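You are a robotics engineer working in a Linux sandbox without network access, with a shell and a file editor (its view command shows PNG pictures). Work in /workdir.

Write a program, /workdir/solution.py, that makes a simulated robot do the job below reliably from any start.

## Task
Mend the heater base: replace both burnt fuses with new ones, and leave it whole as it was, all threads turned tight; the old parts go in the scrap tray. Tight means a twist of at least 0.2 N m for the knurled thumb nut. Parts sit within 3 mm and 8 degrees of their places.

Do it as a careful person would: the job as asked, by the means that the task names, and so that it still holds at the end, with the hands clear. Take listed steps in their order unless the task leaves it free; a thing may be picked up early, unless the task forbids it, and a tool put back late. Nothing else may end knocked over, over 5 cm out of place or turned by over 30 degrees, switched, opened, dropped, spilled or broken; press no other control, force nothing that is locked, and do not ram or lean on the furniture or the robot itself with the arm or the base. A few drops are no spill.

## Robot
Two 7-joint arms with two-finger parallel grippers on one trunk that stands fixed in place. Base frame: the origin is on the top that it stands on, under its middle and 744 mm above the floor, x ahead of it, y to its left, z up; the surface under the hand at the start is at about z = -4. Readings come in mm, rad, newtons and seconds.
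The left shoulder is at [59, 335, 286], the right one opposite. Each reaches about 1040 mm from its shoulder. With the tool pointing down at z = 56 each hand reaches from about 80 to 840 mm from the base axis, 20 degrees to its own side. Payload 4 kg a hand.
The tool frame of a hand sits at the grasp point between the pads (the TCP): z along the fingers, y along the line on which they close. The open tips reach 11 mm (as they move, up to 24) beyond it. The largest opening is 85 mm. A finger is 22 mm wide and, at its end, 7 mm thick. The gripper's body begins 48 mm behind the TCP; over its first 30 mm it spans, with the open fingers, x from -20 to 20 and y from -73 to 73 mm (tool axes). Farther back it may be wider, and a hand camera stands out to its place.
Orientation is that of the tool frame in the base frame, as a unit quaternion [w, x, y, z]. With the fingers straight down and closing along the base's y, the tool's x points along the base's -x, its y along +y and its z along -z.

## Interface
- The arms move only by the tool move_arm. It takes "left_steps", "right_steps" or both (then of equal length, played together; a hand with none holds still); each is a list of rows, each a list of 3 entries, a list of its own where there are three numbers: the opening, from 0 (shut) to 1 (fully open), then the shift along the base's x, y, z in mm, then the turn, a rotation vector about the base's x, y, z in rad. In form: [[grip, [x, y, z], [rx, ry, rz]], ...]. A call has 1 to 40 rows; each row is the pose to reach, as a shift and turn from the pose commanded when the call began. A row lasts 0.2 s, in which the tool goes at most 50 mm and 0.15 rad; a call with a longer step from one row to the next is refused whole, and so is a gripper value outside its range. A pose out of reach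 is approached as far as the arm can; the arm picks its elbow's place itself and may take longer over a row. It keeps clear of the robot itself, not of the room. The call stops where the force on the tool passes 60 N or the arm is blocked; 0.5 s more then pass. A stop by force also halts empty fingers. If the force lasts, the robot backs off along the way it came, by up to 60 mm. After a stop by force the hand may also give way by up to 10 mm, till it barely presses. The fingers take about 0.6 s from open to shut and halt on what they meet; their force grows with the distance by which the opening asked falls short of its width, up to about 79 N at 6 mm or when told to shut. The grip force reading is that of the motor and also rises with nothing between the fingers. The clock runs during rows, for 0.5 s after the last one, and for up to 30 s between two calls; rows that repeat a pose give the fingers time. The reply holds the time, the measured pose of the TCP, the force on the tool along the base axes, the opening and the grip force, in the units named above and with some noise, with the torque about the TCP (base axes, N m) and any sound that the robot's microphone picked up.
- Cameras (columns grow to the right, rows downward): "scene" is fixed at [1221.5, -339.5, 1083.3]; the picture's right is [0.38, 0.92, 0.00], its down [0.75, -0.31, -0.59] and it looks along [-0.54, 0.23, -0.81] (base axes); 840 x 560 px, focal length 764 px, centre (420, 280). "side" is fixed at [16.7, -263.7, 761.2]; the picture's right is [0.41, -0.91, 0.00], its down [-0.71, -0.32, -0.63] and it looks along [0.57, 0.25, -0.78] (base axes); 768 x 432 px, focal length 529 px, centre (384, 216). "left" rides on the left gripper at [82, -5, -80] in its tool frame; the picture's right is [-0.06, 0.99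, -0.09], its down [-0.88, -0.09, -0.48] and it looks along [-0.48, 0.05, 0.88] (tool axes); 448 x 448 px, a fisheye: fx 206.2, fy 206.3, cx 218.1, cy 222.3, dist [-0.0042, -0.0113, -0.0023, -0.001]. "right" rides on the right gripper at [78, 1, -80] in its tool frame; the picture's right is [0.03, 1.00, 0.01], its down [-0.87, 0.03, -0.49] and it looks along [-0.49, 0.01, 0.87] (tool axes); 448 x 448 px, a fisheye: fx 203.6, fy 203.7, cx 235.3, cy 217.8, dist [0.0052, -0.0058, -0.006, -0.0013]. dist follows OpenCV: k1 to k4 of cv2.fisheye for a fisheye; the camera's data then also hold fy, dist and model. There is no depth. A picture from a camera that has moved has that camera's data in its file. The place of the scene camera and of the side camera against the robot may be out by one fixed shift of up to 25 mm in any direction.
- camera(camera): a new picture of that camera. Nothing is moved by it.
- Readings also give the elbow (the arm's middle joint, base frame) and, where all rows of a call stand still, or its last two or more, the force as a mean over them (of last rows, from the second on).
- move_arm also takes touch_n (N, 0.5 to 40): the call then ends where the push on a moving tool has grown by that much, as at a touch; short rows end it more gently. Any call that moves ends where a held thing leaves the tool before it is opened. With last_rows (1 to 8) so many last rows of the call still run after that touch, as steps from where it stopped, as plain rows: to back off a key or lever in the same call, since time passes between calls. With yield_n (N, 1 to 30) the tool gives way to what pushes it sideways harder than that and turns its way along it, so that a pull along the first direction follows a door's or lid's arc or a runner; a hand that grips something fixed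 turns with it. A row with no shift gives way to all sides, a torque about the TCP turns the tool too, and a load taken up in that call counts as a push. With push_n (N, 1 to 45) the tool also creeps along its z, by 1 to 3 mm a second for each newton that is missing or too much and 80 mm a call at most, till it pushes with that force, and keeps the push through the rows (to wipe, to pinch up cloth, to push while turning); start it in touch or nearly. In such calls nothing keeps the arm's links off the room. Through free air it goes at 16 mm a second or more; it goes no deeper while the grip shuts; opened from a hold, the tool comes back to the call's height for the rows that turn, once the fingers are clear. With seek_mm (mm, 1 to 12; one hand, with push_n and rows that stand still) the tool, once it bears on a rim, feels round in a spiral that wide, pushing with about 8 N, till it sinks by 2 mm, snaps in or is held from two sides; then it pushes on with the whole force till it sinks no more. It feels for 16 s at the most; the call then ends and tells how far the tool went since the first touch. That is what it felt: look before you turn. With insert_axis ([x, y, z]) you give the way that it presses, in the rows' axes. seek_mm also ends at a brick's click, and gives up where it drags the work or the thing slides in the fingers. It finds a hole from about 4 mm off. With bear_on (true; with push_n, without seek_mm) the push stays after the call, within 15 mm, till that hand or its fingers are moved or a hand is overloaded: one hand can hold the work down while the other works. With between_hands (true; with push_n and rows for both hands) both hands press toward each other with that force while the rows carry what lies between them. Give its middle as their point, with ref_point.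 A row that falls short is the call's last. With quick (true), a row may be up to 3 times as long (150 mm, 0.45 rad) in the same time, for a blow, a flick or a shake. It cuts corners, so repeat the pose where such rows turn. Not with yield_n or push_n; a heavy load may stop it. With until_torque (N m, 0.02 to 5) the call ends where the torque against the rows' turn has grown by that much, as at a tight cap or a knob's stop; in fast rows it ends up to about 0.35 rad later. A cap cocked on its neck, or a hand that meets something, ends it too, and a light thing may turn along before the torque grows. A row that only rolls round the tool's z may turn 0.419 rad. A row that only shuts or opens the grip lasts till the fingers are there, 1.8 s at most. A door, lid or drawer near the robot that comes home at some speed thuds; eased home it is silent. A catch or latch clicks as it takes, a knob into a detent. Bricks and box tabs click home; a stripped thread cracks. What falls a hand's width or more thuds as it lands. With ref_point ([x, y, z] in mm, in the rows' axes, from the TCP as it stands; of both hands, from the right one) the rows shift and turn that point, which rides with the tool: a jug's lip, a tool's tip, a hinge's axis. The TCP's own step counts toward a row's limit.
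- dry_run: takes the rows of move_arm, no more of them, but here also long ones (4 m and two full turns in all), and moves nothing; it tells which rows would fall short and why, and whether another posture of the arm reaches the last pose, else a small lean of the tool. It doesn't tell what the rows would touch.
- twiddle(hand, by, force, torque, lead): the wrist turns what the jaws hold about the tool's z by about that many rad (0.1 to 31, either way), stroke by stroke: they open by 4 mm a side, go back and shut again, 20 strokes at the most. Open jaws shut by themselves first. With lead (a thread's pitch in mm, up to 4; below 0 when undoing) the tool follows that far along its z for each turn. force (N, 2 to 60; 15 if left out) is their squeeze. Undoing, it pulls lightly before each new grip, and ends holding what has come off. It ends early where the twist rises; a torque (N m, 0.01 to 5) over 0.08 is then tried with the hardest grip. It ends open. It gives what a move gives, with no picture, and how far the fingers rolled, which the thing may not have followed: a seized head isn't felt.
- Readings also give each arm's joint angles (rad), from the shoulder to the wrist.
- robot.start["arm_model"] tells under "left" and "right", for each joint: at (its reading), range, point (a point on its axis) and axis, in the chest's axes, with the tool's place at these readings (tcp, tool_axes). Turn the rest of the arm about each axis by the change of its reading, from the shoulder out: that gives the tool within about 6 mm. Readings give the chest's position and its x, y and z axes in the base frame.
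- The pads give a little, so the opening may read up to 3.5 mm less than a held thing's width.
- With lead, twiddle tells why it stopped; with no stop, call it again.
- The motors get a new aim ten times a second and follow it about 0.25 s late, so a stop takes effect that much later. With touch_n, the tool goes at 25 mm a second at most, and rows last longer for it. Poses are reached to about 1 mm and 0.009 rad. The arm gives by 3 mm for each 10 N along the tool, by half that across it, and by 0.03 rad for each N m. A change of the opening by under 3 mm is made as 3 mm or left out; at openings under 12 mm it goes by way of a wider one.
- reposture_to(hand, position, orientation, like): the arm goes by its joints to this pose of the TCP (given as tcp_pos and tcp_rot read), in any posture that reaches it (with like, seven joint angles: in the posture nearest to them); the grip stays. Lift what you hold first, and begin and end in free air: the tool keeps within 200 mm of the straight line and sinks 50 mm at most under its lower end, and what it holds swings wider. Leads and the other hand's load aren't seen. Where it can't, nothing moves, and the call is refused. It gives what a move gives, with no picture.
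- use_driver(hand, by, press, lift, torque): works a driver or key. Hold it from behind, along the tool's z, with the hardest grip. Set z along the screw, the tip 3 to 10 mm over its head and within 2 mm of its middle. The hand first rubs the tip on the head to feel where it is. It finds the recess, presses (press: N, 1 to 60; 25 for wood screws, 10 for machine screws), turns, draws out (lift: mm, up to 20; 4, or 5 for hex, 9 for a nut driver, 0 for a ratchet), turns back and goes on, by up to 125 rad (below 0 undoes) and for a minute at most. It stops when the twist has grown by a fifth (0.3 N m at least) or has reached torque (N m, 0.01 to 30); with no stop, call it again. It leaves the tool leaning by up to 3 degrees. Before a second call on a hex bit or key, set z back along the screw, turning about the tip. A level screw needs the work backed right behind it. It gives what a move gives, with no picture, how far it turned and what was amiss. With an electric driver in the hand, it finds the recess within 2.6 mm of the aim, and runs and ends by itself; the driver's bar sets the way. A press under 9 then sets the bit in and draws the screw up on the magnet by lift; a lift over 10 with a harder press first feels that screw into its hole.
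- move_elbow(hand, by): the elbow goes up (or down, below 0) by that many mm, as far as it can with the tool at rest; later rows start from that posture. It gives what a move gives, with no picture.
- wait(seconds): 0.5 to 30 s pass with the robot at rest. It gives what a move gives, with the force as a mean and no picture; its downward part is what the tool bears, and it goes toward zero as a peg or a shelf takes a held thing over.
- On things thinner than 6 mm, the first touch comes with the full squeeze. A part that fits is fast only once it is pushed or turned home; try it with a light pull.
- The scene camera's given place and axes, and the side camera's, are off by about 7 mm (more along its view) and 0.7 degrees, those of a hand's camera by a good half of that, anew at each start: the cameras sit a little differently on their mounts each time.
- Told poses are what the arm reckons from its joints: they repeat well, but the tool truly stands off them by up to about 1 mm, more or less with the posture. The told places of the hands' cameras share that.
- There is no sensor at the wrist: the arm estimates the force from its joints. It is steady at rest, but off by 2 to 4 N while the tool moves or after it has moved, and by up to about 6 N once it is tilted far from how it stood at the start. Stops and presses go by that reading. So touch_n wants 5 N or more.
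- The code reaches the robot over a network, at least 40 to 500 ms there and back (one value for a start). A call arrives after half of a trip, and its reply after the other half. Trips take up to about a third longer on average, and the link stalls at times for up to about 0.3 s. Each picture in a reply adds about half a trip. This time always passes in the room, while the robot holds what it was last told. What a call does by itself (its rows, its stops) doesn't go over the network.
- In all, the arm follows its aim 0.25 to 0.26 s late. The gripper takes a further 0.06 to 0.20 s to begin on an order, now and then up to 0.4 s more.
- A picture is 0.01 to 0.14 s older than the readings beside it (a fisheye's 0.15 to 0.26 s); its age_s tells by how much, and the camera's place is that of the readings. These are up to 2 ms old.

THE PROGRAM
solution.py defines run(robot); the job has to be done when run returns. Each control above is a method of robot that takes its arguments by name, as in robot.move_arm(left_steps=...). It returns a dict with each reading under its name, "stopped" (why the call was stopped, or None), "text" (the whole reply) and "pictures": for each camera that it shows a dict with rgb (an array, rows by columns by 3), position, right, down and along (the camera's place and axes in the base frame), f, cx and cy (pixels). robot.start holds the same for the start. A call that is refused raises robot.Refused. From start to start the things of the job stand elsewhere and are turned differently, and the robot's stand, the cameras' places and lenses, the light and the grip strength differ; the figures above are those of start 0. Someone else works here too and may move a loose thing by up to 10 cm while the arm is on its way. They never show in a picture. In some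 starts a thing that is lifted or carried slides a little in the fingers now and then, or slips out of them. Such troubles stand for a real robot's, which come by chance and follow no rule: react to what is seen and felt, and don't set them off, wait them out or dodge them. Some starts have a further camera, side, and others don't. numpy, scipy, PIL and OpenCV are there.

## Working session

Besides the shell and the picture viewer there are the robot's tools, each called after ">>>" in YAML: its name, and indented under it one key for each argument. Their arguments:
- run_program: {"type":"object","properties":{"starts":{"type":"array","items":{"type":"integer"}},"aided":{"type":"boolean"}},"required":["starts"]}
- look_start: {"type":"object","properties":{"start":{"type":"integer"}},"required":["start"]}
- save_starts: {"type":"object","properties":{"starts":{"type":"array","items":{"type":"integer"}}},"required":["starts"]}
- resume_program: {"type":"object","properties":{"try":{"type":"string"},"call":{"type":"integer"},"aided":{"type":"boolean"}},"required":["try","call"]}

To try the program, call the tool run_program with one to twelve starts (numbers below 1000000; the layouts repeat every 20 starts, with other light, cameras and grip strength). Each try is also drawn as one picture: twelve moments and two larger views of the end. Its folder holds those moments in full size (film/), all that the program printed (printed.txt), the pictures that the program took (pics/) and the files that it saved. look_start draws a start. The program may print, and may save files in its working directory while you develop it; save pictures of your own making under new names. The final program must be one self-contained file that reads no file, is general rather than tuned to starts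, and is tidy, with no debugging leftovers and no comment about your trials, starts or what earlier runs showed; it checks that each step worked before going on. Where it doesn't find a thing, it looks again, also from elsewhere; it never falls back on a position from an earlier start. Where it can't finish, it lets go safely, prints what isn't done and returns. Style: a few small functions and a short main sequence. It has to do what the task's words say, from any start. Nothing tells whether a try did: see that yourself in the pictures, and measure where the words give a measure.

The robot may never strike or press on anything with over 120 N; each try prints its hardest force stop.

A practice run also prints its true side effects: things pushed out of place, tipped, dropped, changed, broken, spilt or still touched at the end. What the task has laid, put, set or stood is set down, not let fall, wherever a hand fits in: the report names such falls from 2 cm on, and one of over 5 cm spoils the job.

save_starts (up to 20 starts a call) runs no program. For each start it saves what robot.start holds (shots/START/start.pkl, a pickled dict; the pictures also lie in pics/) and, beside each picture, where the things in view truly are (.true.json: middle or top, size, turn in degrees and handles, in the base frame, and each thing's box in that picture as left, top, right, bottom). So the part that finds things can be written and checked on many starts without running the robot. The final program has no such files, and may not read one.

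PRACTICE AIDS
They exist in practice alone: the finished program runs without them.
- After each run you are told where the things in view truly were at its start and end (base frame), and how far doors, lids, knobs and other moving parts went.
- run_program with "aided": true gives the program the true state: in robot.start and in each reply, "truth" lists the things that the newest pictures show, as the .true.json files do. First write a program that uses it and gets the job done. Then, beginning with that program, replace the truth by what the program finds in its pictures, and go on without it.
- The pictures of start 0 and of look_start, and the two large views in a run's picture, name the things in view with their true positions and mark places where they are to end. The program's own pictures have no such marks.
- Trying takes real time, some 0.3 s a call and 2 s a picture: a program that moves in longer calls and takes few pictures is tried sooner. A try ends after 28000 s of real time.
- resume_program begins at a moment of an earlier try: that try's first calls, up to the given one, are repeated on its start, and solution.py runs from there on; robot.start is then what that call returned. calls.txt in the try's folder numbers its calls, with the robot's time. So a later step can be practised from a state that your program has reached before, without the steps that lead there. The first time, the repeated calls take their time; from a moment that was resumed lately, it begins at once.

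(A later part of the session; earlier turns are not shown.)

```bash
cd /workdir; cat p1_vision.py
```

```text
"""Replace both burnt fuses of the heater base and close it up again.

Lengths are in mm and angles in rad. The sizes of the heater's parts are nominal; the scale that
applies is measured. The heater's own frame has its origin on the bench under the stud, x towards
the bend of the tube and y along the clamp bar.
"""
from contextlib import suppress
from dataclasses import dataclass, replace
from itertools import chain

import cv2
import numpy as np
from scipy import ndimage
from scipy.optimize import minimize
from scipy.spatial import ConvexHull
from scipy.spatial.transform import Rotation

UP = np.array([0.0, 0.0, 1.0])
HANDS = ("left", "right")


class Trouble(Exception):
    """A step that did not work."""


# ---------------------------------------------------------------- geometry

def turn(vector):
    return Rotation.from_rotvec(vector).as_matrix()


def wrapped(angle, period=2 * np.pi):
    return (angle + period / 2) % period - period / 2


def grid(xs, ys, zs):
    return np.stack(np.meshgrid(xs, ys, zs, indexing="ij"), -1).reshape(-1, 3).astype(float)


def field(cell):
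    """Rows and columns of points on the bench, over all that the arms reach."""
    xs, ys = np.arange(-200, 1100, cell), np.arange(-900, 900, cell)
    return grid(xs, ys, 0).reshape(len(xs), len(ys), 3)


def circle(radius, z, count=24):
    angles = np.arange(count) * 2 * np.pi / count
    return np.c_[radius * np.cos(angles), radius * np.sin(angles), np.full(count, z)]


@dataclass
class Place:
    """Where an upright thing stands: the middle of its foot, its turn and its scale."""
    foot: np.ndarray
    yaw: float = 0.0
    scale: float = 1.0

    def points(self, local):
        return self.scale * np.asarray(local, float) @ turn(self.yaw * UP).T + self.foot

    def local(self, points):
        return (points - self.foot) @ turn(self.yaw * UP) / self.scale

    def at(self, local):
        return replace(self, foot=self.points(local))

    def distance(self, other):
        return np.linalg.norm((other.foot - self.foot)[:2])


# ---------------------------------------------------------------- pictures

def ramp(values, low, high):
    return np.clip((values - low) / (high - low), 0, 1)


class View:
    """A picture with its camera. Colours are reckoned against that of the bench top."""

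    def __init__(self, name, picture, mount=np.zeros(6)):
        self.on_hand = name in HANDS
        self.mount = mount
        self.colours = {}
        self.position = np.array(picture["position"], float)
        self.axes = np.array([picture[key] for key in ("right", "down", "along")], float)
        self.focal = np.array([picture["f"], picture.get("fy", picture["f"])])
        self.centre = np.array([picture["cx"], picture["cy"]])
        self.fisheye = np.r_[1, picture["dist"]] if picture.get("model") == "fisheye" else None
        self.rgb = cv2.GaussianBlur(np.float32(picture["rgb"]), (0, 0), 0.7)
        logs = np.log(self.rgb + 8)
        tones = np.dstack([logs[..., 0] - logs[..., 1], logs[..., 2] - logs[..., 1], logs[..., 1]])
        self.low_rows = self.on_hand & (np.arange(len(logs))[:, None] > picture["cy"] + 20)
        self.red, self.blue, self.light = np.moveaxis(tones - self.bench_tone(tones), 2, 0).copy()

    def bench_tone(self, tones):
        reach = min(450, 1.2 * self.position[2])
        steps = np.linspace(-reach, reach, 70)
        spots = grid(steps, steps, 0) + ([*self.position[:2], 0] if self.on_hand else [400, 0, 0])
        seen = np.stack([self.sample(tones[..., k], spots) for k in range(3)], 1)
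        green = seen[(seen[:, 0] < -0.08) & (seen[:, 0] > -0.55) & (seen[:, 1] < 0.16) & (seen[:, 2] > 4)]
        return np.float32(np.median(green, 0) if len(green) > 20 else [-0.23, -0.1, 4.8])

    def project(self, points, mount=None):
        """Pixels of points; those outside the field of view get a pixel off the picture."""
        mount = self.mount if mount is None else mount
        rays = ((points - self.position) @ self.axes.T + mount[:3]) @ turn(mount[3:]).T
        across = np.hypot(rays[..., 0], rays[..., 1]) + 1e-9
        angle = np.arctan2(across, rays[..., 2])
        bent = np.tan(angle) if self.fisheye is None else angle * np.polyval(self.fisheye[::-1], angle ** 2)
        pixels = self.centre + self.focal * rays[..., :2] * (bent / across)[..., None]
        return np.where((angle < 1.05)[..., None], pixels, -99.0)

    def sample(self, image, points):
        pixels = self.project(points)
        return ndimage.map_coordinates(image, [pixels[..., 1], pixels[..., 0]], order=1)

    def shows(self, stuff, points):
        return self.sample(self.colour(stuff), points)

    def colour(self, name):
        """How much each pixel looks like the named stuff, from 0 to 1."""
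        red, blue, light = self.red, self.blue, self.light
        recipes = {
            "bench": lambda: ramp(np.hypot(red, blue), 0.16, 0.1) * ramp(abs(light), 0.9, 0.7),
            "paper": lambda: ramp(red, 0.08, 0.16) * ramp(light, -0.1, 0.2),
            "no paper": lambda: 1 - self.colour("paper"),
            "print": lambda: cv2.dilate(self.colour("black"), np.ones((9, 9))) * self.colour("room"),
            "room": lambda: 1 - cv2.dilate(np.float32(self.low_rows & (red > 0) & (light < -0.6)), np.ones((5, 5))),
            "no bench": lambda: ramp(red, 0.06, 0.14),
            "black": lambda: ramp(red, 0.05, 0.15) * ramp(light, -0.2, -0.6),
            "white": lambda: ramp(light, -0.1, 0.25) * ramp(red - blue, 0.6, 0.45),
            "hose": lambda: ramp(red, 0.5, 0.7),
            "tray": lambda: ramp(red, 0.6, 0.9),
            "no tray": lambda: ramp(red, 0.9, 0.6),
            "warm": lambda: ramp(red - blue, 0.3, 0.55) * ramp(red, 0.8, 0.65) * ramp(light, -1.2, -0.8),
            "brown": lambda: ramp(abs(red - np.median(red[self.colour("black") > 0.9]) - 0.27), 0.2, 0.14),
            "burnt": lambda: self.colour("brown") * ramp(blue, -0.24, -0.14) * ramp(light, 0, -0.2),
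            "brass": lambda: self.colour("warm") * (1 - self.colour("burnt")),
            "blue": lambda: ramp(blue - np.maximum(red, 0), 0.06, 0.2),
        }
        if name not in self.colours:
            self.colours[name] = recipes[name]()
        return self.colours[name]


# ---------------------------------------------------------------- the large things

LEAFLET_HALF, LEAFLET_HEIGHT, LEAFLET_DEPTH, LEAFLET_LEAN = 210, 265, 192, 0.466


def on_leaflet(xs, z):
    return grid(xs, LEAFLET_LEAN * z, z)


# A pattern lists (stuff, level sets of points that show it, least credit).
ACROSS_LEAFLET = np.linspace(-195, 195, 14)
LEAFLET = [
    ("no bench", [on_leaflet(ACROSS_LEAFLET, z) for z in (12, 90, 170, 250)], 0.0),
    ("paper", [on_leaflet(ACROSS_LEAFLET, z) for z in (12, 90, 170, 250)], 0.1),
    ("no paper", [on_leaflet([-235, 235], z) for z in (30, 120, 210)] + [on_leaflet([-150, 0, 150], 295)], 0.0),
    ("bench", [grid(ACROSS_LEAFLET, -18, 0)], 0.1),
    ("print", [on_leaflet([-155, -115], 168), on_leaflet([-20, 20, 100, 170], 58)], 0.15),
]
HEATER = [
    ("hose", [np.r_[grid([-106, -94], [-27, 27], 25), grid([-82, -70], [-31, 31], 25)]], 0.05),
    ("brass", [grid([-7, 7], np.linspace(-31, 31, 6), 48)], 0.2),
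    ("black", [np.r_[grid(np.linspace(-115, 45, 7), [-74, 74], 35), grid([-139, 69], [-45, 0, 45], 35)]], 0.05),
    ("blue", [np.r_[grid([-60, -35, -10], [-88, 88], 20), grid([-153, 83], [-14, 14], 20)]], 0.5),
]
TRAY = [
    ("tray", [grid(np.linspace(-46, 46, 5), np.linspace(-60, 60, 6), 25)], 0.0),
    ("no tray", [np.r_[grid([-66, 66], np.linspace(-60, 60, 5), 25), grid([-40, 0, 40], [-82, 82], 25)]], 0.0),
]
CELL = 8
FIELD = field(CELL)


def pattern_map(view, pattern, yaws):
    """How well the pattern fits the view, for each turn and each cell of the field."""
    scores = np.ones((len(yaws), *FIELD.shape[:2]), np.float32)
    rows, columns = FIELD.shape[:2]
    for stuff, levels, credit in pattern:
        image, total = view.colour(stuff), np.zeros_like(scores)
        for points in levels:
            flat = np.pad(cv2.blur(view.sample(image, FIELD + points[0, 2] * UP), (2, 2)), 40)
            for k, yaw in enumerate(yaws):
                for i, j, _ in np.rint(points @ turn(yaw * UP).T / CELL).astype(int) + 40:
                    total[k] += flat[i:i + rows, j:j + columns]
        scores *= (credit + total / sum(map(len, levels))) / (1 + credit)
    return scores


def refine(views, pattern, place):
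    """The place near the given one at which the pattern fits best, and how well it fits there."""
    clear = [view.colour("room") for view in views]
    images = [[cv2.GaussianBlur(view.colour(stuff), (0, 0), 2) * seen for view, seen in zip(views, clear)]
              for stuff, _, _ in pattern]

    def moved(change):
        scale = np.clip(place.scale + change[3] / 200, 0.88, 1.14)
        return Place(place.foot + [*change[:2], 0], place.yaw + change[2] / 100, scale)

    def total(layers, points):
        return sum(view.sample(layer, points).sum() for view, layer in zip(views, layers))

    def misfit(change):
        fit = -1.0
        for layers, (_, levels, credit) in zip(images, pattern):
            points = moved(change).points(np.vstack(levels))
            fit *= (credit + total(layers, points) / (total(clear, points) + 0.1 * len(points))) / (1 + credit)
        return fit

    best = minimize(misfit, np.zeros(4), method="Nelder-Mead",
                    options={"initial_simplex": 10 * np.eye(5, 4) - 2, "xatol": 0.3, "fatol": 1e-3})
    return moved(best.x), -best.fun


def search(views, pattern, facing=None):
    """The best place for a pattern and its score. Hand cameras have the last word: they are placed better."""
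    yaws = np.radians(np.arange(0, 360, 6))
    maps = [pattern_map(view, pattern, yaws) for view in views]
    total = sum(scores if view.on_hand else 0.2 * scores + 0.8 * ndimage.maximum_filter(scores, (1, 7, 7))
                for view, scores in zip(views, maps))
    if facing is not None:
        ahead = facing - FIELD
        total *= np.sin(yaws[:, None, None] - np.arctan2(ahead[..., 1], ahead[..., 0])) > 0.5
    best = np.unravel_index(total.argmax(), total.shape)
    near = [view for view, scores in zip(views, maps) if view.on_hand and scores[best] > 0.1]
    return refine(near or views, pattern, Place(FIELD[best[1:]], yaws[best[0]]))[0], total[best]


# ---------------------------------------------------------------- fitting outlines

def trace(view, corners, stuff, reach, mount):
    """Seek the edge of the stuff within reach (pixels) of a convex solid's outline.

    Gives the outline points that have one (as weights on the corners), their outward normals,
    the edge's pixels, and how many points were tried.
    """
    rays = corners - view.position
    ring = ConvexHull(rays[:, :2] / rays[:, 2:]).vertices
    ring = np.r_[ring, ring[0]]
    run_up = np.r_[0, np.linalg.norm(np.diff(corners[ring], axis=0), axis=1).cumsum()]
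    stations = np.linspace(0, run_up[-1], int(5 * run_up[-1] ** 0.5), endpoint=False) + 0.7
    weights, ahead = (np.stack([np.interp(stations + lead, run_up, ring == k) for k in range(len(corners))], 1)
                      for lead in (0, 0.05))
    pixels = view.project(weights @ corners, mount)
    normals = (view.project(ahead @ corners, mount) - pixels) @ [[0, 1], [-1, 0]]
    normals /= np.linalg.norm(normals, axis=1, keepdims=True) + 1e-9
    offsets = np.arange(-reach - 3, reach + 3.1, 0.5)
    spots = np.moveaxis(pixels[:, None] + offsets[:, None] * normals[:, None], 2, 0)[::-1]
    colours = np.stack([ndimage.map_coordinates(view.rgb[..., k], spots, order=1) for k in range(3)], 2)
    slope = np.linalg.norm(ndimage.gaussian_filter1d(colours ** 1.5, 1.2, axis=1, order=1), axis=2)
    likeness = ndimage.map_coordinates(view.colour(stuff), spots, order=1, cval=np.nan)
    drop = np.nan_to_num(likeness[:, :-12] - likeness[:, 12:])
    rows, best = np.arange(len(pixels)), (slope[:, 6:-6] * (drop > 0.4)).argmax(1)
    before, peak, after = (slope[rows, best + k] for k in (5, 6, 7))
    found = (drop[rows, best] > 0.4) & (peak > before) & (peak >= after)
    offset = offsets[best + 6] + 0.25 * (before - after) / np.minimum(before + after - 2 * peak, -1e-6)
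    return weights[found], normals[found], (pixels + offset[:, None] * normals)[found], len(pixels)


def fit_outlines(views, model, spread, reaches):
    """Fit the values of a model, which gives (corners, stuff) of solids and the camera's mount, to views.

    The values start from zero and are expected within spread. Gives them, and for each solid the
    share of its outline that then lies on an edge.
    """
    def gaps(values):
        solids, mount = model(values)
        return [np.concatenate([((view.project(weights @ corners, mount) - pixels) * normals).sum(1)
                                for view, (weights, normals, pixels, _) in zip(views, row)])
                for (corners, _), row in zip(solids, traces)]

    values = np.zeros(len(spread))
    for reach in reaches:
        solids, mount = model(values)
        traces = [[trace(view, corners, stuff, reach, mount) for view in views] for corners, stuff in solids]
        gap, step = np.concatenate(gaps(values)), np.zeros(len(values))
        slopes = np.stack([(np.concatenate(gaps(values + nudge / 100)) - gap) * 100 for nudge in np.diag(spread)], 1)
        for _ in range(20):
            trusted = slopes.T / (1 + ((gap + slopes @ step) * 5 / reach) ** 2)
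            step = np.linalg.solve(trusted @ slopes + np.eye(len(step)), -trusted @ gap - values / spread)
        values = values + step * spread
    return values, [(abs(gap) < 1).sum() / sum(t[3] for t in row) for gap, row in zip(gaps(values), traces)]


ROUND = circle(35.5, 40, 32) @ turn(np.pi / 32 * UP)
RIM = ROUND + np.sign(ROUND) * [74.5, 44.6, 0] - [35.2, 0, 0]
HOSE = np.vstack([circle(7.6, 0, 16)[:, [2, 0, 1]] @ turn(-bend * UP) + centre
                  for bend, centre in ((0, [-112, 27.7, 25.6]), (0, [-82, 28.8, 27]), (0.2, [-61.6, 32.5, 28.3]))])
HEATER_BODY = [(RIM, "black"), (circle(7.8, 30.2) + [29.3, 0, 0], "white"),
               *((piece * [1, side, 1], "hose") for piece in (HOSE[:32], HOSE[16:]) for side in (-1, 1))]
BAR_PLATE = grid([-12.2, 12.2], [-37.6, 37.6], [50, 53])


def calibrate(views, heater):
    """The closed heater's place and scale, and the error in the camera's mount, from views all round it."""
    def moved(values):
        return Place(heater.foot + [*values[:2], 0], heater.yaw + values[2], heater.scale + values[3])

    def model(values):
        bar = Place(np.r_[values[10:12], 0], values[12]).points(BAR_PLATE)
        return [(moved(values).points(points), stuff) for points, stuff in HEATER_BODY + [(bar, "brass")]], values[4:10]

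    spread = np.array([8, 8, 0.04, 0.05, 5, 5, 8, 0.008, 0.008, 0.008, 1, 1, 0.03])
    values, shares = fit_outlines(views, model, spread, [14, 10, 8, 5, 3, 3])
    if np.mean(shares) < 0.4:
        raise Trouble("the heater is not seen clearly")
    return moved(values), values[4:10]


def align(view, solids, place, reaches):
    """The place near the given one at which the solids fit the view, and the share of their outlines that fits."""
    def moved(values):
        return Place(place.foot + [*values[:2], 0], place.yaw + values[2], place.scale)

    def model(values):
        return [(moved(values).points(points), stuff) for points, stuff in solids], view.mount

    values, shares = fit_outlines([view], model, np.array([5, 5, 0.3]), reaches)
    return moved(values), np.mean(shares)


def cloud_place(points):
    """The middle of points, turned so that x lies the way in which they spread least."""
    across = np.linalg.eigh(np.cov(points[:, :2].T))[1][:, 0]
    return Place(points.mean(0), np.arctan2(across[1], across[0]))


def patches(view, stuff, height, distance):
    """Patches of the stuff as they would lie at that height: (place, area, share of bench round it).

    What lies on or behind a large thing, whose distance from points is given, is left out.
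    """
    spots = field(2.5) + height * UP
    found = view.shows(stuff, spots) > 0.45
    rays = (view.position - spots[found]) / (view.position[2] - height)
    found[found] = distance(spots[found] + np.geomspace(4, 250, 16)[:, None, None] * rays - 4 * rays).min(0) > 2
    labels, _ = ndimage.label(ndimage.binary_closing(found, iterations=2))
    for label, window in enumerate(ndimage.find_objects(labels), 1):
        points = spots[window][labels[window] == label]
        if len(points) > 20:
            place = cloud_place(points)
            ring = place.points(circle(np.linalg.norm(points - place.foot, axis=1).max() + 8, 0))
            yield place, len(points) * 2.5 ** 2, view.shows("bench", ring).mean()
```

```bash
cd /workdir; cat p2_motion.py
```

```text
# ---------------------------------------------------------------- the arms

FULL_OPENING = 85.0
FINGER_TIP = 23.8
CLEAR_HEIGHT = 350.0
HOVER = 55.0
TOUCH = 7.0
JOINT_LOW = np.array([-2.8, -2.0, -2.8, 0.3, -2.8, -1.95, -2.75])
JOINT_HIGH = np.array([2.8, 2.0, 2.8, 2.45, 2.8, 1.95, 2.75])
# Balls round the half-shut hand, its cameras and the wrist: x, y, z in the tool frame, and radius.
HAND_BALLS = np.array(
    [[x, y, z, 4] for x in (-8, 8) for y in (-22, 22) for z in (20, 2)]
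    + [[0, y * k, z, r] for k in (-1, 1) for y, z, r in ((30, -25, 18), (45, -62, 26))]
    + [[0, 0, -100, 50], [84, 0, -86, 28], [-50, 0, -110, 28], [55, -25, -150, 34], [55, 25, -150, 34],
       [0, 0, -170, 50], [0, 0, -240, 55]], float)


def downward(yaw, pitch=0.0, roll=0.0):
    """Tool axes (columns) with the fingers down and the camera looking towards yaw."""
    return turn(yaw * UP) @ np.diag([-1.0, 1, -1]) @ turn([roll, pitch, 0])


def heading(tool):
    return np.arctan2(-tool[0, 1], tool[1, 1])


def box_distance(points, low, high):
    beyond = np.maximum(low - points, points - high)
    return np.linalg.norm(np.maximum(beyond, 0), axis=-1) + np.minimum(beyond.max(-1), 0)


class Room:
    """What is known of the bench, and how near an arm comes to it."""

    def __init__(self, robot, parts):
        self.robot, self.parts = robot, parts
        self.arms = [Arm(robot, side, self) for side in HANDS]
        self.heater = self.leaflet = self.tray = self.fitter = None
        self.views = []

    def other(self, arm):
        return self.arms[arm is self.arms[0]]

    def on_bench(self, point, yaw=0.0):
        return Place(np.r_[point[:2], self.heater.foot[2]], yaw, self.heater.scale)

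    def seat(self, part):
        return self.heater.at(part.seat)

    def fixed_views(self):
        return [View(name, self.robot.camera(camera=name)["pictures"][name])
                for name in self.robot.start["pictures"] if name not in HANDS]

    def distance(self, points):
        """From points to the nearest large thing, less a margin for how well its place is known."""
        x, y, z = np.moveaxis(points, -1, 0)
        board, in_heater, in_tray = (thing.local(points) for thing in (self.leaflet, self.heater, self.tray))
        face = (LEAFLET_LEAN * board[..., 2] - board[..., 1]) / np.hypot(1, LEAFLET_LEAN)
        stand = box_distance(board, [-LEAFLET_HALF, 0, -99], [LEAFLET_HALF, LEAFLET_DEPTH, LEAFLET_HEIGHT])
        back_edge = max(LEAFLET_DEPTH + 25, *(self.leaflet.local(arm.shoulder)[1] + 70 for arm in self.arms))
        back_rail = np.maximum(back_edge - board[..., 1], 450 - z)
        tray_wall = abs(box_distance(in_tray[..., :2], [-52, -66], [52, 66])) - 8
        return np.min([np.maximum(face, stand) - 15, back_rail, np.maximum(tray_wall, in_tray[..., 2] - 35),
                       box_distance(in_heater, [-161, -96, -99], [91, 96, 26]),
                       box_distance(in_heater, [-146, -81, -99], [76, 81, 42]),
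                       box_distance(in_heater, [-35, -45, -99], [35, 45, 74]),
                       np.hypot(x, y) - np.where(z < 160, 70, 45),
                       *(np.maximum(np.hypot(x - arm.shoulder[0], y - arm.shoulder[1]) - 60, z - 340)
                         for arm in self.arms)], 0)

    def clearance(self, arm, joints, other_joints=()):
        """For each posture of the arm, how far it keeps from the large things and the other arm's postures."""
        centres, radii = arm.balls(joints)
        distance = self.distance(centres)
        for posture in other_joints:
            others, other_radii = self.other(arm).balls(posture[None])
            apart = np.linalg.norm(centres[:, :, None] - others[0], axis=-1) - other_radii
            distance = np.minimum(distance, apart.min(-1) - 15)
        return (distance - radii).min(-1)


class Arm:
    """One arm with its hand and camera."""

    def __init__(self, robot, side, room):
        self.robot, self.side, self.room, self.reply = robot, side, room, robot.start
        self.model = {key: np.array(value, float) for key, value in robot.start["arm_model"][side].items()}
        self.chest = np.array(robot.start["chest position"])
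        self.shoulder = self.chest + self.model["point"][1]
        self.opening, self.load, self.mount = FULL_OPENING, None, np.zeros(6)

    def reading(self, name):
        return np.array(self.reply[f"{self.side}_{name}"], float)

    position = property(lambda self: self.reading("tcp_pos"))
    tool = property(lambda self: Rotation.from_quat(np.roll(self.reading("tcp_rot"), -1)).as_matrix())
    joints = property(lambda self: self.reading("joint angles"))
    width = property(lambda self: float(self.reading("grip_width")))
    holding = property(lambda self: self.width > max(self.opening + 1.2, 5) and self.reading("finger_force") > 2)

    def call(self, control, **arguments):
        """Work a control; tell whether it ended at the touch or torque that was asked for."""
        try:
            self.reply = getattr(self.robot, control)(**arguments)
        except self.robot.Refused as refusal:
            raise Trouble(f"{control} was refused: {refusal}") from None
        if self.load and not self.holding:
            self.load.place, self.load.astray = self.room.on_bench(self.position), True
            self.load = None
            raise Trouble("it slipped out of the fingers")
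        stopped = self.reply["stopped"]
        if stopped and "asked" not in stopped:
            raise Trouble(stopped)
        return bool(stopped)

    def look(self):
        view = View(self.side, self.robot.camera(camera=self.side)["pictures"][self.side], self.mount)
        self.room.views = [view, *self.room.views[:9]]
        return view

    def chain(self, joints):
        """Joint points, joint axes, TCP and tool axes for rows of joint angles."""
        frame, shift = np.tile(np.eye(3), (len(joints), 1, 1)), np.tile(self.chest, (len(joints), 1))
        points, axes = [], []
        for k in range(7):
            points.append(frame @ self.model["point"][k] + shift)
            axes.append(frame @ self.model["axis"][k])
            step = turn(axes[k] * (joints[:, k:k + 1] - self.model["at"][k]))
            frame, shift = step @ frame, points[k] + np.einsum("nij,nj->ni", step, shift - points[k])
        return (np.stack(points, 1), np.stack(axes, 1), frame @ self.model["tcp"] + shift,
                frame @ self.model["tool_axes"].T)

    def balls(self, joints):
        points, _, tcp, tool = self.chain(joints)
        shoulder, elbow, wrist = points[:, 1:2], points[:, 3:4], points[:, 5:6]
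        links = [shoulder + (elbow - shoulder) * np.c_[[0.5, 0.67, 0.84]],
                 elbow + (wrist - elbow) * np.c_[np.linspace(0, 1, 5)]]
        hand = tcp[:, None] + HAND_BALLS[:, :3] @ tool.transpose(0, 2, 1)
        return np.concatenate([hand, *links], 1), np.r_[HAND_BALLS[:, 3], [55] * 8]

    def solve(self, positions, tools, seed=None):
        """Elbow-up joint angles (or with the seed's elbow) for poses, and which poses are in easy reach."""
        positions = np.atleast_2d(positions)
        joints = np.tile([0, 0.7, 0, 1.4, 0, 1.04, 0] if seed is None else seed, (len(positions), 1))
        if seed is None:
            joints[:, 0] = self.bearing(positions) * np.sign(self.model["axis"][0, 2])
        for _ in range(30):
            points, axes, tcp, tool = self.chain(joints)
            error = np.c_[(positions - tcp) / 400, Rotation.from_matrix(tools @ tool.transpose(0, 2, 1)).as_rotvec()]
            slopes = np.concatenate([np.cross(axes, tcp[:, None] - points) / 400, axes], 2)
            slopes[:, 2] = 0
            step = np.linalg.solve(slopes @ slopes.transpose(0, 2, 1) + 1e-3 * np.eye(7), slopes @ error[..., None])
            joints += np.clip(step[..., 0], -0.4, 0.4)
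            joints[:, 3] = np.maximum(joints[:, 3], 0.1)
        joints = wrapped(joints)
        return joints, (abs(error).max(1) < 1e-3) & ((joints > JOINT_LOW) & (joints < JOINT_HIGH)).all(1)

    def bearing(self, positions):
        away = positions - self.shoulder
        return np.arctan2(away[..., 1], away[..., 0])

    def ring(self, bearings, radii, heights):
        """Positions round the shoulder."""
        bearing, radius, height = grid(bearings, radii, heights).T
        return np.c_[self.shoulder[:2] + radius[:, None] * np.c_[np.cos(bearing), np.sin(bearing)], height]

    def easy_tools(self, positions):
        """Downward tool axes at positions with the wrist in the middle of its range."""
        return turn(self.bearing(positions)[..., None] * UP) @ downward(np.pi)

    def elbow_room(self, positions):
        return self.room.clearance(self, self.solve(positions, self.easy_tools(positions))[0])

    def route(self, goal):
        """Postures that lead to the goal: straight where that is clear, else higher up or by the nearest detour."""
        ends, other = np.array([self.joints, goal]), [self.room.other(self).joints]
        _, _, tcps, tools = self.chain(ends)
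        raised = [self.solve(np.maximum(tcps, [-np.inf, -np.inf, height]), tools) for height in (130, 180, 260)]
        spots = self.ring(np.linspace(-1.6, 1.6, 17), [280, 380, 480, 580, 660], [150, 250, CLEAR_HEIGHT])
        detours, reachable = self.solve(spots, self.easy_tools(spots))
        detours[:, 6] = ends[:, 6].mean()
        detours = detours[reachable & (self.room.clearance(self, detours, other) > 10), None]
        detours = detours[np.argsort(np.linalg.norm(detours - ends, axis=2).sum(1))]
        needed = min(10, self.room.clearance(self, ends, other).min() - 4)
        for between in [[], *(joints for joints, reached in raised if reached.all()), *detours]:
            corners = [ends[0], *between, ends[1]]
            path = np.linspace(corners[:-1], corners[1:], 30).reshape(-1, 7)
            if self.room.clearance(self, path, other).min() >= needed:
                return corners
        return None

    def travel(self, position, tool):
        """Go through free air to a pose."""
        goals, reachable = self.solve(position, tool)
        corners, hops = reachable[0] and self.route(goals[0]), []
        if not corners:
            raise Trouble("the arm finds no clear way")
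        for start, end in zip(corners, corners[1:]):
            length = np.linalg.norm(np.diff(self.chain(np.array([start, end]))[2], axis=0))
            hops.extend(np.linspace(start, end, int(length / 180) + 2)[1:])
        _, _, tcps, tools = self.chain(np.array(hops))
        tcps[-1], tools[-1] = position, tool
        for hop in zip(tcps, tools, hops):
            self.reposture(*hop)

    def follow(self, positions, tools, **options):
        """Move through poses. With touch_n or until_torque, tell whether that ended the move."""
        for first in range(0, len(positions), 20):
            poses = list(zip(positions, tools))[first:first + 20]
            rows = [[self.opening / FULL_OPENING, (position - self.position).tolist(),
                     Rotation.from_matrix(tool @ self.tool.T).as_rotvec().tolist()] for position, tool in poses]
            if self.call("move_arm", **{f"{self.side}_steps": rows}, **options):
                return True
            if np.linalg.norm(self.position - poses[-1][0]) > 8:
                raise Trouble("the arm fell short of a pose")
        return False

    def shift(self, position, tool=None, step=25.0, **options):
        """Go in a straight line."""
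        swing = Rotation.from_matrix((self.tool if tool is None else tool) @ self.tool.T)
        count = int(max(np.linalg.norm(position - self.position) / step, swing.magnitude() / 0.13)) + 1
        share = np.arange(1, count + 1)[:, None] / count
        return self.follow(self.position + share * (position - self.position),
                           turn(share * swing.as_rotvec()) @ self.tool, **options)

    def screw(self, angle, **options):
        """Turn about the vertical, rising or sinking a little more than a thread does."""
        return self.shift(self.position + 0.3 * angle * UP, turn(angle * UP) @ self.tool, **options)

    def grip(self, opening):
        if abs(opening - self.opening) > 0.5:
            self.opening = min(float(opening), FULL_OPENING)
            self.follow([self.position] * 2, [self.tool] * 2)

    def reposture(self, position, tool, joints):
        self.call("reposture_to", hand=self.side, position=position.tolist(), like=joints.tolist(),
                  orientation=np.roll(Rotation.from_matrix(tool).as_quat(), 1).tolist())

    def straighten(self):
        """Bring the elbow up and the hand above everything on the bench."""
        position, tool, joints = self.position, self.tool, self.joints
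        rise = max(CLEAR_HEIGHT - position[2], 0) * UP
        seed = joints.copy()
        for share in (1 / 3, 2 / 3, 1):
            seed[2] = (1 - share) * joints[2]
            seed = self.solve(position + share * rise, tool, seed)[0][0]
            goal = np.r_[seed[:6], (1 - 0.25 * share) * joints[6]]
            self.reposture(position + share * rise, downward(heading(self.chain(goal[None])[3][0])), goal)

    def give_way(self, postures):
        """Fold the arm up and swing it outwards if the other arm's postures come near it."""
        spots = self.ring(np.sign(self.shoulder[1]) * np.linspace(1.1, -1.1, 23), [260, 400], CLEAR_HEIGHT)
        offset = heading(self.tool) - self.bearing(self.position)
        offset = np.pi + np.clip(wrapped(offset - np.pi), -2, 2)
        tools = np.array([downward(bearing + offset) for bearing in self.bearing(spots)])
        goals, reachable = self.solve(spots, tools)
        now, *parked = np.minimum(self.room.clearance(self, np.vstack([self.joints, goals]), postures), 40)
        for k in np.argsort(np.negative(parked), kind="stable"):
            if parked[k] > now + 10 and reachable[k] and self.route(goals[k]):
                return self.travel(spots[k], tools[k])

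    def approach(self, position, tool):
        """Travel to a pose once the other arm has made room."""
        self.room.other(self).give_way(np.linspace(self.joints, self.solve(position, tool)[0][0], 8))
        self.travel(position, tool)

    def lower(self, position, tool, lead_in, beyond=0.0):
        """Go down to a pose in stages, each of which corrects the last; tell whether a touch ended that."""
        return any(self.shift(position + height * UP, tool, step, touch_n=TOUCH)
                   for height, step in ((lead_in + 14, 5), (lead_in + 4, 5), (-beyond, 2.5)))

    def rise(self, slowly, height):
        """Go straight up, slowly at first."""
        heights = np.r_[np.arange(5, slowly, 5), np.linspace(slowly, height, int(abs(height - slowly) / 25) + 2)]
        self.follow(self.position + heights[:, None] * UP, [self.tool] * len(heights))

    def release(self):
        self.load = None
        self.grip(self.width + 11)
        self.rise(10, HOVER)

    def look_round(self, position):
        """Three views of what lies under the position, with the camera on a different side each time."""
        easy = self.easy_tools(position)
        for swing in np.copysign(2.0, wrapped(heading(self.tool) - heading(easy))) * np.array([1, 0, -1]):
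            self.approach(position, turn(swing * UP) @ easy)
            yield self.look()
```

```bash
cd /workdir; cat p3_job.py
```

```text
# ---------------------------------------------------------------- finding the small parts

PITCHES = (0.0, 0.2, -0.2, 0.35, -0.35, 0.5, 0.65)
ANY_YAW = np.arange(12) * np.pi / 6


@dataclass(eq=False)
class Part:
    """A small part. It is gripped across its x, with the fingertips at tips over its foot.

    lead_in is how far it slides into its seat; hold is its foot in the tool frame while it is held.
    """
    name: str
    stuff: str
    outline: np.ndarray
    tips: float
    lead_in: float
    seat: tuple
    seated: bool = True
    astray: bool = False
    toppled: bool = False
    misses: int = 0
    place: Place = None
    hold: np.ndarray = None

    size = property(lambda self: self.outline.max(0) * [2, 2, 1])

    def grip_point(self, place, tool):
        tips = max(self.tips * place.scale, 2.5 + 11 * abs(tool[2, 0]))
        return place.foot + tips * UP - FINGER_TIP * tool[:, 2]

    def fit(self, view, place, reaches):
        return align(view, [(self.outline, self.stuff)], place, reaches)


def fuses(name, stuff, seated):
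    return [Part(name, stuff, grid([-9, 9], [-12, 12], [0, 18]), 8.5, 6, (0, y, 32), seated) for y in (-24, 24)]


def across(place):
    """The two yaws at which the fingers close along a thing's x."""
    return place.yaw + np.array([-0.5, 0.5]) * np.pi


def best_tool(room, arms, point, yaws, pitches=(0.0,), least=-np.inf):
    """The arm and tool axes that reach point(tool) most easily with at least that clearance, or None."""
    leans = np.repeat(pitches, len(yaws))
    tools = np.array([downward(yaw, pitch) for pitch in pitches for yaw in yaws])
    points, choices = np.array([point(tool) for tool in tools]), []
    for arm in arms:
        (low, low_reached), (high, high_reached) = (arm.solve(points + rise * UP, tools) for rise in (0, HOVER))
        below, above = room.clearance(arm, low), room.clearance(arm, high)
        cost = (10 * abs(leans) + 0.3 * np.linalg.norm(high - arm.joints, axis=1) + 0.1 * high[:, 6] ** 2
                - 0.5 * np.minimum(above, 12) - 0.5 * np.clip(below, -10, 5) + 5 * (arm is not room.fitter))
        choices += [(cost[k], arm, tools[k]) for k in np.flatnonzero(low_reached & high_reached & (below > least))]
    return min(choices, key=lambda choice: choice[0])[1:] if choices else None


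def sightings(room, view, part):
    """Places on the bench where the view shows something like the part, the likeliest first."""
    width, length, height = part.size * room.heater.scale
    found = [(round(around, 1), room.on_bench(patch.foot, patch.yaw)) for patch, area, around
             in patches(view, part.stuff, room.heater.foot[2] + height / 2, room.distance)
             if around > 0.25 and 0.55 * width * length < area < (width + 1.6 * height) * (length + 0.4 * height)]
    return [place for _, place in sorted(found, key=lambda sighting: -sighting[0])]


def groove_up(view, place):
    """Whether the top of a new fuse shows its capsule, as a line that isn't blue."""
    lines = place.points(grid(np.linspace(-2, 2, 5), np.linspace(-6, 6, 7), 16))
    log("groove", view.shows("blue", lines).reshape(5, 7).max(1))
    return view.shows("blue", lines).reshape(5, 7).max(1).min() < 0.8


def close_look(room, part, guess):
    """The exact place of the part, if it lies on the bench near the guess."""
    def stance(tool):
        return guess.foot + 65 * UP - 40 * tool[:, 0] * [1, 1, 0]

    for _ in range(3):
        choice = best_tool(room, room.arms, stance, ANY_YAW, PITCHES, 0)
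        if not choice:
            break
        arm, tool = choice
        arm.approach(stance(tool) + HOVER * UP, tool)
        view = arm.look()
        seen = min(sightings(room, view, part), key=guess.distance, default=None)
        if not seen or guess.distance(seen) > 150:
            break
        if guess.distance(seen) < 40:
            fits = [part.fit(view, replace(seen, yaw=seen.yaw + yaw), [6, 4, 3, 3]) for yaw in ANY_YAW[:6]]
            place, share = max(fits, key=lambda fit: fit[1])
            log("close", part.name, place, round(share, 2), truth(part.name, place))
            part.toppled = part.stuff == "blue" and not groove_up(view, place)
            return place if share > 0.35 else None
        guess = seen
    return None


def looks(room):
    """Views of the bench: the latest ones, those of the fixed cameras, then new ones from all over."""
    yield from room.views[:3]
    yield from room.fixed_views()
    for arm in room.arms:
        spots = arm.ring(np.linspace(-1.0, 1.0, 4), [320, 560], 300)
        for spot in spots[arm.elbow_room(spots) > 12]:
            with suppress(Trouble):
                arm.approach(spot, arm.easy_tools(spot))
            yield arm.look()
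        yield from room.fixed_views()


def rummage(room, part, holder):
    """The place of the part if it has fallen into the heater or the tray: there all views show its colour."""
    cells = holder.points(grid(np.linspace(-107, 107, 86), np.linspace(-77, 77, 62), np.linspace(3, 78, 30)))
    solid = np.min([view.shows(part.stuff, cells) for view in room.fitter.look_round(holder.foot + 200 * UP)], 0)
    for other in room.parts:
        known = room.seat(other) if other.seated else other.place
        if known and other is not part and other.stuff == part.stuff:
            solid *= (abs(known.local(cells)) > other.size / 2 + 3)[:, :2].any(1)
    density = ndimage.uniform_filter(solid.reshape(86, 62, 30), 7).ravel()
    log("rummage", density.max())
    if density.max() < 0.3:
        return None
    lump = cells[(solid > 0.3) & (np.linalg.norm(cells - cells[density.argmax()], axis=1) < part.size[1])]
    place = replace(cloud_place(lump), scale=room.heater.scale).at(-part.size[2] / 2 * UP)
    log("rummage", part.name, place, truth(part.name, place))
    return room.seat(part) if np.linalg.norm(place.foot - room.seat(part).foot) < 4 else place


def findings(room, part):
    """Seek a loose part, giving a place or None for each try: where it was last, then wherever its like shows."""
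    if part.astray:
        yield rummage(room, part, room.heater.at([-35, 0, 0]))
    tried = []
    guesses = (guess for view in looks(room) for guess in sightings(room, view, part)[:2])
    for guess in chain([part.place] if part.place else [], guesses):
        if all(guess.distance(other) > 30 for other in tried):
            tried.append(guess)
            yield close_look(room, part, guess)
    with suppress(Trouble):
        yield rummage(room, part, replace(room.tray, yaw=room.tray.yaw + np.pi / 2, scale=0.65))


def locate(room, part):
    """Find a loose part. If no camera shows it, it may be back in its seat, so that is tried next."""
    part.place = next(filter(None, findings(room, part)), None)
    part.astray = part.place is None or part.place.foot[2] != room.heater.foot[2]
    if not part.place:
        part.seated = True
        raise Trouble("it is not found")


# ---------------------------------------------------------------- taking and setting down

SKEWS = (0, 0, np.pi / 2, np.pi / 4, -np.pi / 4)
TUMBLE = 0.6


def free_spots(room, arms, near):
    """Bare pieces of bench at which all these arms work at ease, those near the given point first."""
    spots = FIELD + room.heater.foot[2] * UP
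    bare = np.any([ndimage.minimum_filter(view.shows("bench", spots), 11) > 0.3
                   for view in room.views + room.fixed_views()], 0) & (spots[..., 0] > 60)
    spots = spots[::3, ::3][bare[::3, ::3]]
    if not len(spots):
        raise Trouble("there is no room on the bench")
    lying = [np.linalg.norm(spots - part.place.foot, axis=1) - 40 for part in room.parts if part.place]
    strain = np.maximum(48 - np.min([room.distance(spots), *lying], 0), 0)
    for arm in arms:
        reach = np.linalg.norm((spots - arm.shoulder)[:, :2], axis=1)
        strain += np.maximum(abs(reach - 480) - 190, 0) + np.maximum(25 - arm.elbow_room(spots + 80 * UP), 0)
    return spots[np.argsort(np.linalg.norm(spots - near, axis=1) + 20 * strain)[:60]]


def set_down(arm, place, tool):
    point = place.foot - tool @ arm.load.hold
    arm.approach(point + HOVER * UP, tool)
    if not arm.lower(point, tool, 2, beyond=15) or arm.position[2] > point[2] + 20:
        raise Trouble("it did not come to rest")
    arm.load.place = place
    arm.release()


def set_aside(room, part, pitch=None):
    """Set the held part on the bench where the fitter gets at it, as it was taken unless a pitch is given."""
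    arm = next(arm for arm in room.arms if arm.load)
    for spot in free_spots(room, {arm, room.fitter}, (arm.position + room.heater.foot) / 2):
        choice = best_tool(room, [arm], lambda tool: spot - tool @ part.hold, heading(arm.tool) + ANY_YAW,
                           [pitch or np.arcsin(arm.tool[2, 0])], 0)
        if choice:
            return set_down(arm, room.on_bench(spot, heading(choice[1]) + np.pi / 2), choice[1])
    raise Trouble("there is no place to set it down")


def hover_over_seat(room, point, yaws):
    """Bring the fitter's hand over point(tool), measure the heater's place from there, and give the tool axes."""
    arm, before = room.fitter, room.heater
    choice = best_tool(room, [arm], point, yaws)
    if not choice:
        raise Trouble("the heater is out of reach")
    arm.approach(point(choice[1]) + HOVER * UP, choice[1])
    place, share = align(arm.look(), HEATER_BODY, before, [5, 3, 3])
    log("heater", before.local(place.foot)[:2], round(share, 2))
    if share > 0.2:
        room.heater = place
    return turn((room.heater.yaw - before.yaw) * UP) @ choice[1]


def grasp(arm, part, place, tool):
    """From over the part, go down, grip it and lift it."""
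    narrowest, widest = part.size[0] * place.scale, min(np.ptp(place.points(part.outline) @ tool[:, 1]), 42)
    widest += 7 * (part.astray or part.toppled)
    arm.grip(widest + 12)
    if arm.lower(part.grip_point(place, tool), tool, part.size[2] - part.tips):
        arm.shift(arm.position + 1.5 * UP)
    arm.grip(narrowest - 4.5)
    if not (arm.holding and narrowest - 2.5 < arm.width < widest + 2.5):
        part.seated, part.astray, part.misses = False, part.astray or part.seated, part.misses + 1
        arm.release()
        raise Trouble("the fingers missed it")
    part.seated, part.astray, part.misses, part.place = False, False, 0, None
    arm.load, part.hold = part, (place.foot - arm.position) @ arm.tool * [1, 0, 1]
    arm.rise(part.lead_in + 4, HOVER)


def take_loose(part, arm, tool):
    """Go over the part, look once more if it lies square on the bench, and lift it."""
    place = part.place
    arm.grip(40)
    arm.approach(part.grip_point(place, tool) + HOVER * UP, tool)
    if not (part.astray or part.toppled):
        place, share = part.fit(arm.look(), place, [8, 5, 3, 3])
        log("again", part.name, place, round(share, 2), truth(part.name, place))
        if share < 0.35:
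            raise Trouble("it is no longer there")
        if part.name != "thumb nut":
            tool = turn((place.yaw - part.place.yaw) * UP) @ tool
    grasp(arm, part, place, tool)


def take(room, part):
    """Get a loose part into the fitter's hand, held as it goes into its seat.

    A part that lies badly is first brought to a better spot by either arm, and rolled over if need be.
    """
    def point(tool):
        return part.grip_point(part.place, tool)

    for _ in range(8):
        locate(room, part)
        compact = part.size[1] < 30
        skew = SKEWS[part.misses % len(SKEWS)] * compact
        yaws, pitch, choice = across(part.place) + skew, None, None
        if part.astray:
            choice = best_tool(room, [room.fitter], point, yaws)
        elif part.toppled:
            choice = best_tool(room, room.arms, point, yaws + np.pi / 2, [TUMBLE], 0)
            pitch = choice and -TUMBLE
        elif not skew and (square := best_tool(room, [room.fitter], point, yaws, least=0)):
            return take_loose(part, *square)
        yaws = np.r_[yaws, yaws + np.pi / 2] if compact and not skew else yaws
        choice = (choice or best_tool(room, room.arms, point, yaws, PITCHES, -4)
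                  or best_tool(room, room.arms, point, np.r_[yaws - 0.5, yaws, yaws + 0.5], PITCHES, -10))
        if not choice:
            break
        take_loose(part, *choice)
        set_aside(room, part, pitch)
    raise Trouble("it can't be gripped where it lies")


def unseat(room, part):
    if part.name == "thumb nut":
        return unscrew(room, part)
    room.fitter.grip(40)
    tool = hover_over_seat(room, lambda tool: part.grip_point(room.seat(part), tool), across(room.heater))
    grasp(room.fitter, part, room.seat(part), tool)


def tray_shift(room):
    """Find the tray afresh, and tell how far it has moved."""
    before, (found, score) = room.tray, search([room.fitter.look()], TRAY)
    log("tray", found, score, truth("tray", found))
    if score > 0.3:
        yaw = before.yaw + wrapped(found.yaw - before.yaw, np.pi)
        room.tray = replace(room.on_bench(found.foot, yaw), scale=found.scale)
    return before.distance(found)


def scrap(room, part):
    """Set the held part into its half of the tray."""
    arm, half, shift = room.fitter, [0, np.sign(part.seat[1]) * 25, 3.5], np.inf
    for _ in range(5):
        choice = best_tool(room, [arm], lambda tool: room.tray.points(half) - tool @ part.hold, ANY_YAW, PITCHES, -5)
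        if not choice:
            raise Trouble("the tray is out of reach")
        if shift < 10:
            break
        arm.approach(room.tray.points(half) - choice[1] @ part.hold + HOVER * UP, choice[1])
        shift = tray_shift(room)
    set_down(arm, room.tray.at(half), choice[1])
    tray_shift(room)
    if (abs(room.tray.local(part.place.foot)[:2]) > [50, 64]).any():
        raise Trouble("it is not in the tray")


def offer(room, part, yaws, allowance):
    """Lower the held part till it rests on its seat, or at most by the allowance over it."""
    def point(tool):
        return room.seat(part).foot - tool @ part.hold

    arm, tool = room.fitter, hover_over_seat(room, point, yaws)
    rests = arm.lower(point(tool), tool, part.lead_in, beyond=6)
    log("fit", part.name, (arm.position - point(tool)) @ turn(room.heater.yaw * UP))
    if not rests or arm.position[2] > point(tool)[2] + allowance:
        raise Trouble("it did not go into its seat")
    part.seated, arm.load = True, None


def insert(room, part):
    offer(room, part, across(room.heater), 2.5)
    room.fitter.release()
    seat = room.seat(part)
    place, share = part.fit(room.fitter.look(), seat, [4, 3, 3])
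    log("seated", part.name, seat.local(place.foot), round(np.degrees(place.yaw - seat.yaw), 1), round(share, 2))
    if share < 0.2 or place.distance(seat) > 3.5 or abs(place.yaw - seat.yaw) > np.radians(8):
        part.seated, part.astray = False, True
        raise Trouble("it does not sit right")


# ---------------------------------------------------------------- the thumb nut

NUT_OPENING = 40


def stroke(room, nut, way, **options):
    """Grip the nut anew and turn it by two rad, to undo it (way 1) or to do it up (-1); tell whether it resisted."""
    arm = room.fitter
    arm.grip(NUT_OPENING)
    arm.screw(wrapped(heading(arm.easy_tools(arm.position)) - heading(arm.tool)) - way)
    arm.grip(0)
    if arm.width < 15:
        nut.seated, nut.astray = False, True
        raise Trouble("it is not on its stud")
    return arm.screw(2 * way, **options)


def comes_off(room):
    """Lift the gripped nut a little, and see whether the heater stays behind. If not, go back."""
    arm = room.fitter
    arm.shift(arm.position + 7 * UP, step=2.5)
    view = arm.look()
    stayed, lifted = (align(view, HEATER_BODY, room.heater.at(height * UP), [3, 3])[1] for height in (0, 7))
    log("lift test", round(stayed, 2), round(lifted, 2))
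    if stayed <= lifted:
        arm.shift(arm.position - 7 * UP, step=2.5)
    return stayed > lifted


def unscrew(room, nut):
    def point(tool):
        return nut.grip_point(room.seat(nut), tool) + 3 * UP

    arm = room.fitter
    arm.grip(NUT_OPENING)
    tool = hover_over_seat(room, point, [heading(arm.easy_tools(room.heater.foot))])
    if arm.lower(point(tool), tool, nut.lead_in):
        raise Trouble("the fingers met it")
    for count in range(1, 49):
        at_end = stroke(room, nut, 1, until_torque=0.5 if count > 3 else 3)
        if (at_end or count >= 24 and count % 6 == 0) and comes_off(room):
            nut.seated, nut.astray, nut.hold, arm.load = False, False, FINGER_TIP * UP, nut
            return arm.rise(nut.lead_in, 45)
    raise Trouble("it does not come off")


def tighten(arm):
    """Turn the nut on in small steps till the twist that it holds at rest is well over what is asked.

    The first three steps are made with open fingers, to learn what the wrist reads by itself.
    """
    twists = []
    for step in range(12):
        arm.grip(0 if step >= 3 else NUT_OPENING)
        arm.screw(-0.05)
        twists.append(arm.reading("moment")[2])
        if step >= 5 and np.mean(twists[-3:]) - np.mean(twists[:3]) > 0.38:
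            break
    log("twists", np.array(twists))
    return np.mean(sorted(twists[3:])[-3:]) - np.mean(twists[:3]) > 0.28


def screw_on(room, nut):
    """Set the nut on its stud, turn it tight, and feel on its top that it has gone all the way down."""
    arm = room.fitter
    offer(room, nut, [heading(arm.easy_tools(room.heater.foot))], 10.5)
    arm.screw(-1)
    arm.grip(NUT_OPENING)
    arm.shift(np.r_[arm.position[:2], nut.grip_point(room.seat(nut), arm.tool)[2] + 2])
    tight = any(stroke(room, nut, -1, until_torque=0.5) and tighten(arm) for _ in range(30)) or tighten(arm)
    arm.release()
    top, tool = room.seat(nut).points(nut.size[2] * UP) + FINGER_TIP * UP, arm.easy_tools(room.heater.foot)
    arm.grip(12)
    arm.travel(top + 40 * UP, tool)
    arm.lower(top, tool, 6, beyond=5)
    proud = arm.position[2] - top[2]
    log("proud", round(proud, 1))
    arm.rise(5, HOVER)
    if abs(proud) > 2.5:
        raise Trouble("it is not down on the clamp bar")
    if not tight:
        print("not sure: the fingers slip on the thumb nut before it is felt to be tight")


# ---------------------------------------------------------------- the job

def survey(room):
    """Find the large things and choose the arm that does the fitting."""
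    def strain(arm):
        to_heater, to_tray = (np.linalg.norm((thing.foot - arm.shoulder)[:2]) for thing in (room.heater, room.tray))
        cramped = max(50 - arm.elbow_room(room.heater.foot + 150 * UP)[0], 0)
        return (to_heater - 490) ** 2 + 0.2 * (to_tray - 490) ** 2 + 10 * cramped ** 2

    views = [View(name, picture) for name, picture in room.robot.start["pictures"].items()]
    for arm in room.arms:
        arm.straighten()
        views.append(arm.look())
    room.heater, room.tray = search(views, HEATER)[0], search(views, TRAY)[0]
    room.leaflet = search(views, LEAFLET, facing=room.heater.foot)[0]
    log(room.heater, room.tray, room.leaflet)
    room.fitter = min(room.arms, key=strain)


def measure(room):
    """Feel the bench's height, and calibrate the fitter's camera on the heater."""
    arm = room.fitter
    views = [view for height in (230, 125) for view in arm.look_round(room.heater.foot + height * UP)]
    room.leaflet = refine(views[:3], LEAFLET, room.leaflet)[0]
    spot = free_spots(room, [arm], room.heater.foot)[0] + FINGER_TIP * UP
    arm.grip(25)
    arm.approach(spot + (HOVER + 20) * UP, arm.easy_tools(spot))
    if not arm.lower(spot, arm.tool, 20, beyond=35):
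        raise Trouble("the bench was not felt")
    room.heater.foot[2] = room.tray.foot[2] = arm.position[2] - FINGER_TIP
    arm.shift(arm.position + (HOVER + 20) * UP)
    room.heater, arm.mount = calibrate(views, refine(views[:3], HEATER, room.heater)[0])
    for view in views:
        view.mount = arm.mount
    log(room.heater, arm.mount, room.leaflet, truth("clamp", room.heater))


def free_hands(room):
    """Let go of what is fixed, come up, and set down what is carried."""
    for arm in room.arms:
        if arm.holding and not arm.load:
            arm.release()
        if arm.position[2] < 100 and room.clearance(arm, arm.joints[None])[0] < 15 or arm.position[2] < 60:
            arm.rise(25, HOVER)
        if arm.load:
            set_aside(room, arm.load)


def move(room, part, put):
    """Take a part and put it. After any trouble, begin again from where the part is then."""
    for _ in range(8):
        try:
            free_hands(room)
            (unseat if part.seated else take)(room, part)
            return put(room, part)
        except Trouble as trouble:
            print(f"{part.name}: {trouble}")
    raise Trouble(f"the {part.name} could not be moved")


def run(robot):
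    nut = Part("thumb nut", "brass", np.r_[circle(13.2, 0), circle(13.2, 15)], 3, 15, (0, 0, 53))
    bar = Part("clamp bar", "brass", grid([-12.4, 12.4], [-37.7, 37.7], [9, 12]), 2.5, 24, (0, 0, 41))
    burnt, new = fuses("burnt fuse", "burnt", True), fuses("new fuse", "blue", False)
    room = Room(robot, [nut, bar, *burnt, *new])
    steps = [(nut, set_aside), (bar, set_aside), *((fuse, scrap) for fuse in burnt),
             *((fuse, insert) for fuse in new), (bar, insert), (nut, screw_on)]
    try:
        survey(room)
        measure(room)
        while steps:
            move(room, *steps[0])
            del steps[0]
        room.fitter.rise(5, 60)
        room.fitter.look()
    except Trouble as trouble:
        print(f"stopped, as {trouble}; not done:", ", ".join(f"{put.__name__} {part.name}" for part, put in steps))
        with suppress(Trouble):
            free_hands(room)
```

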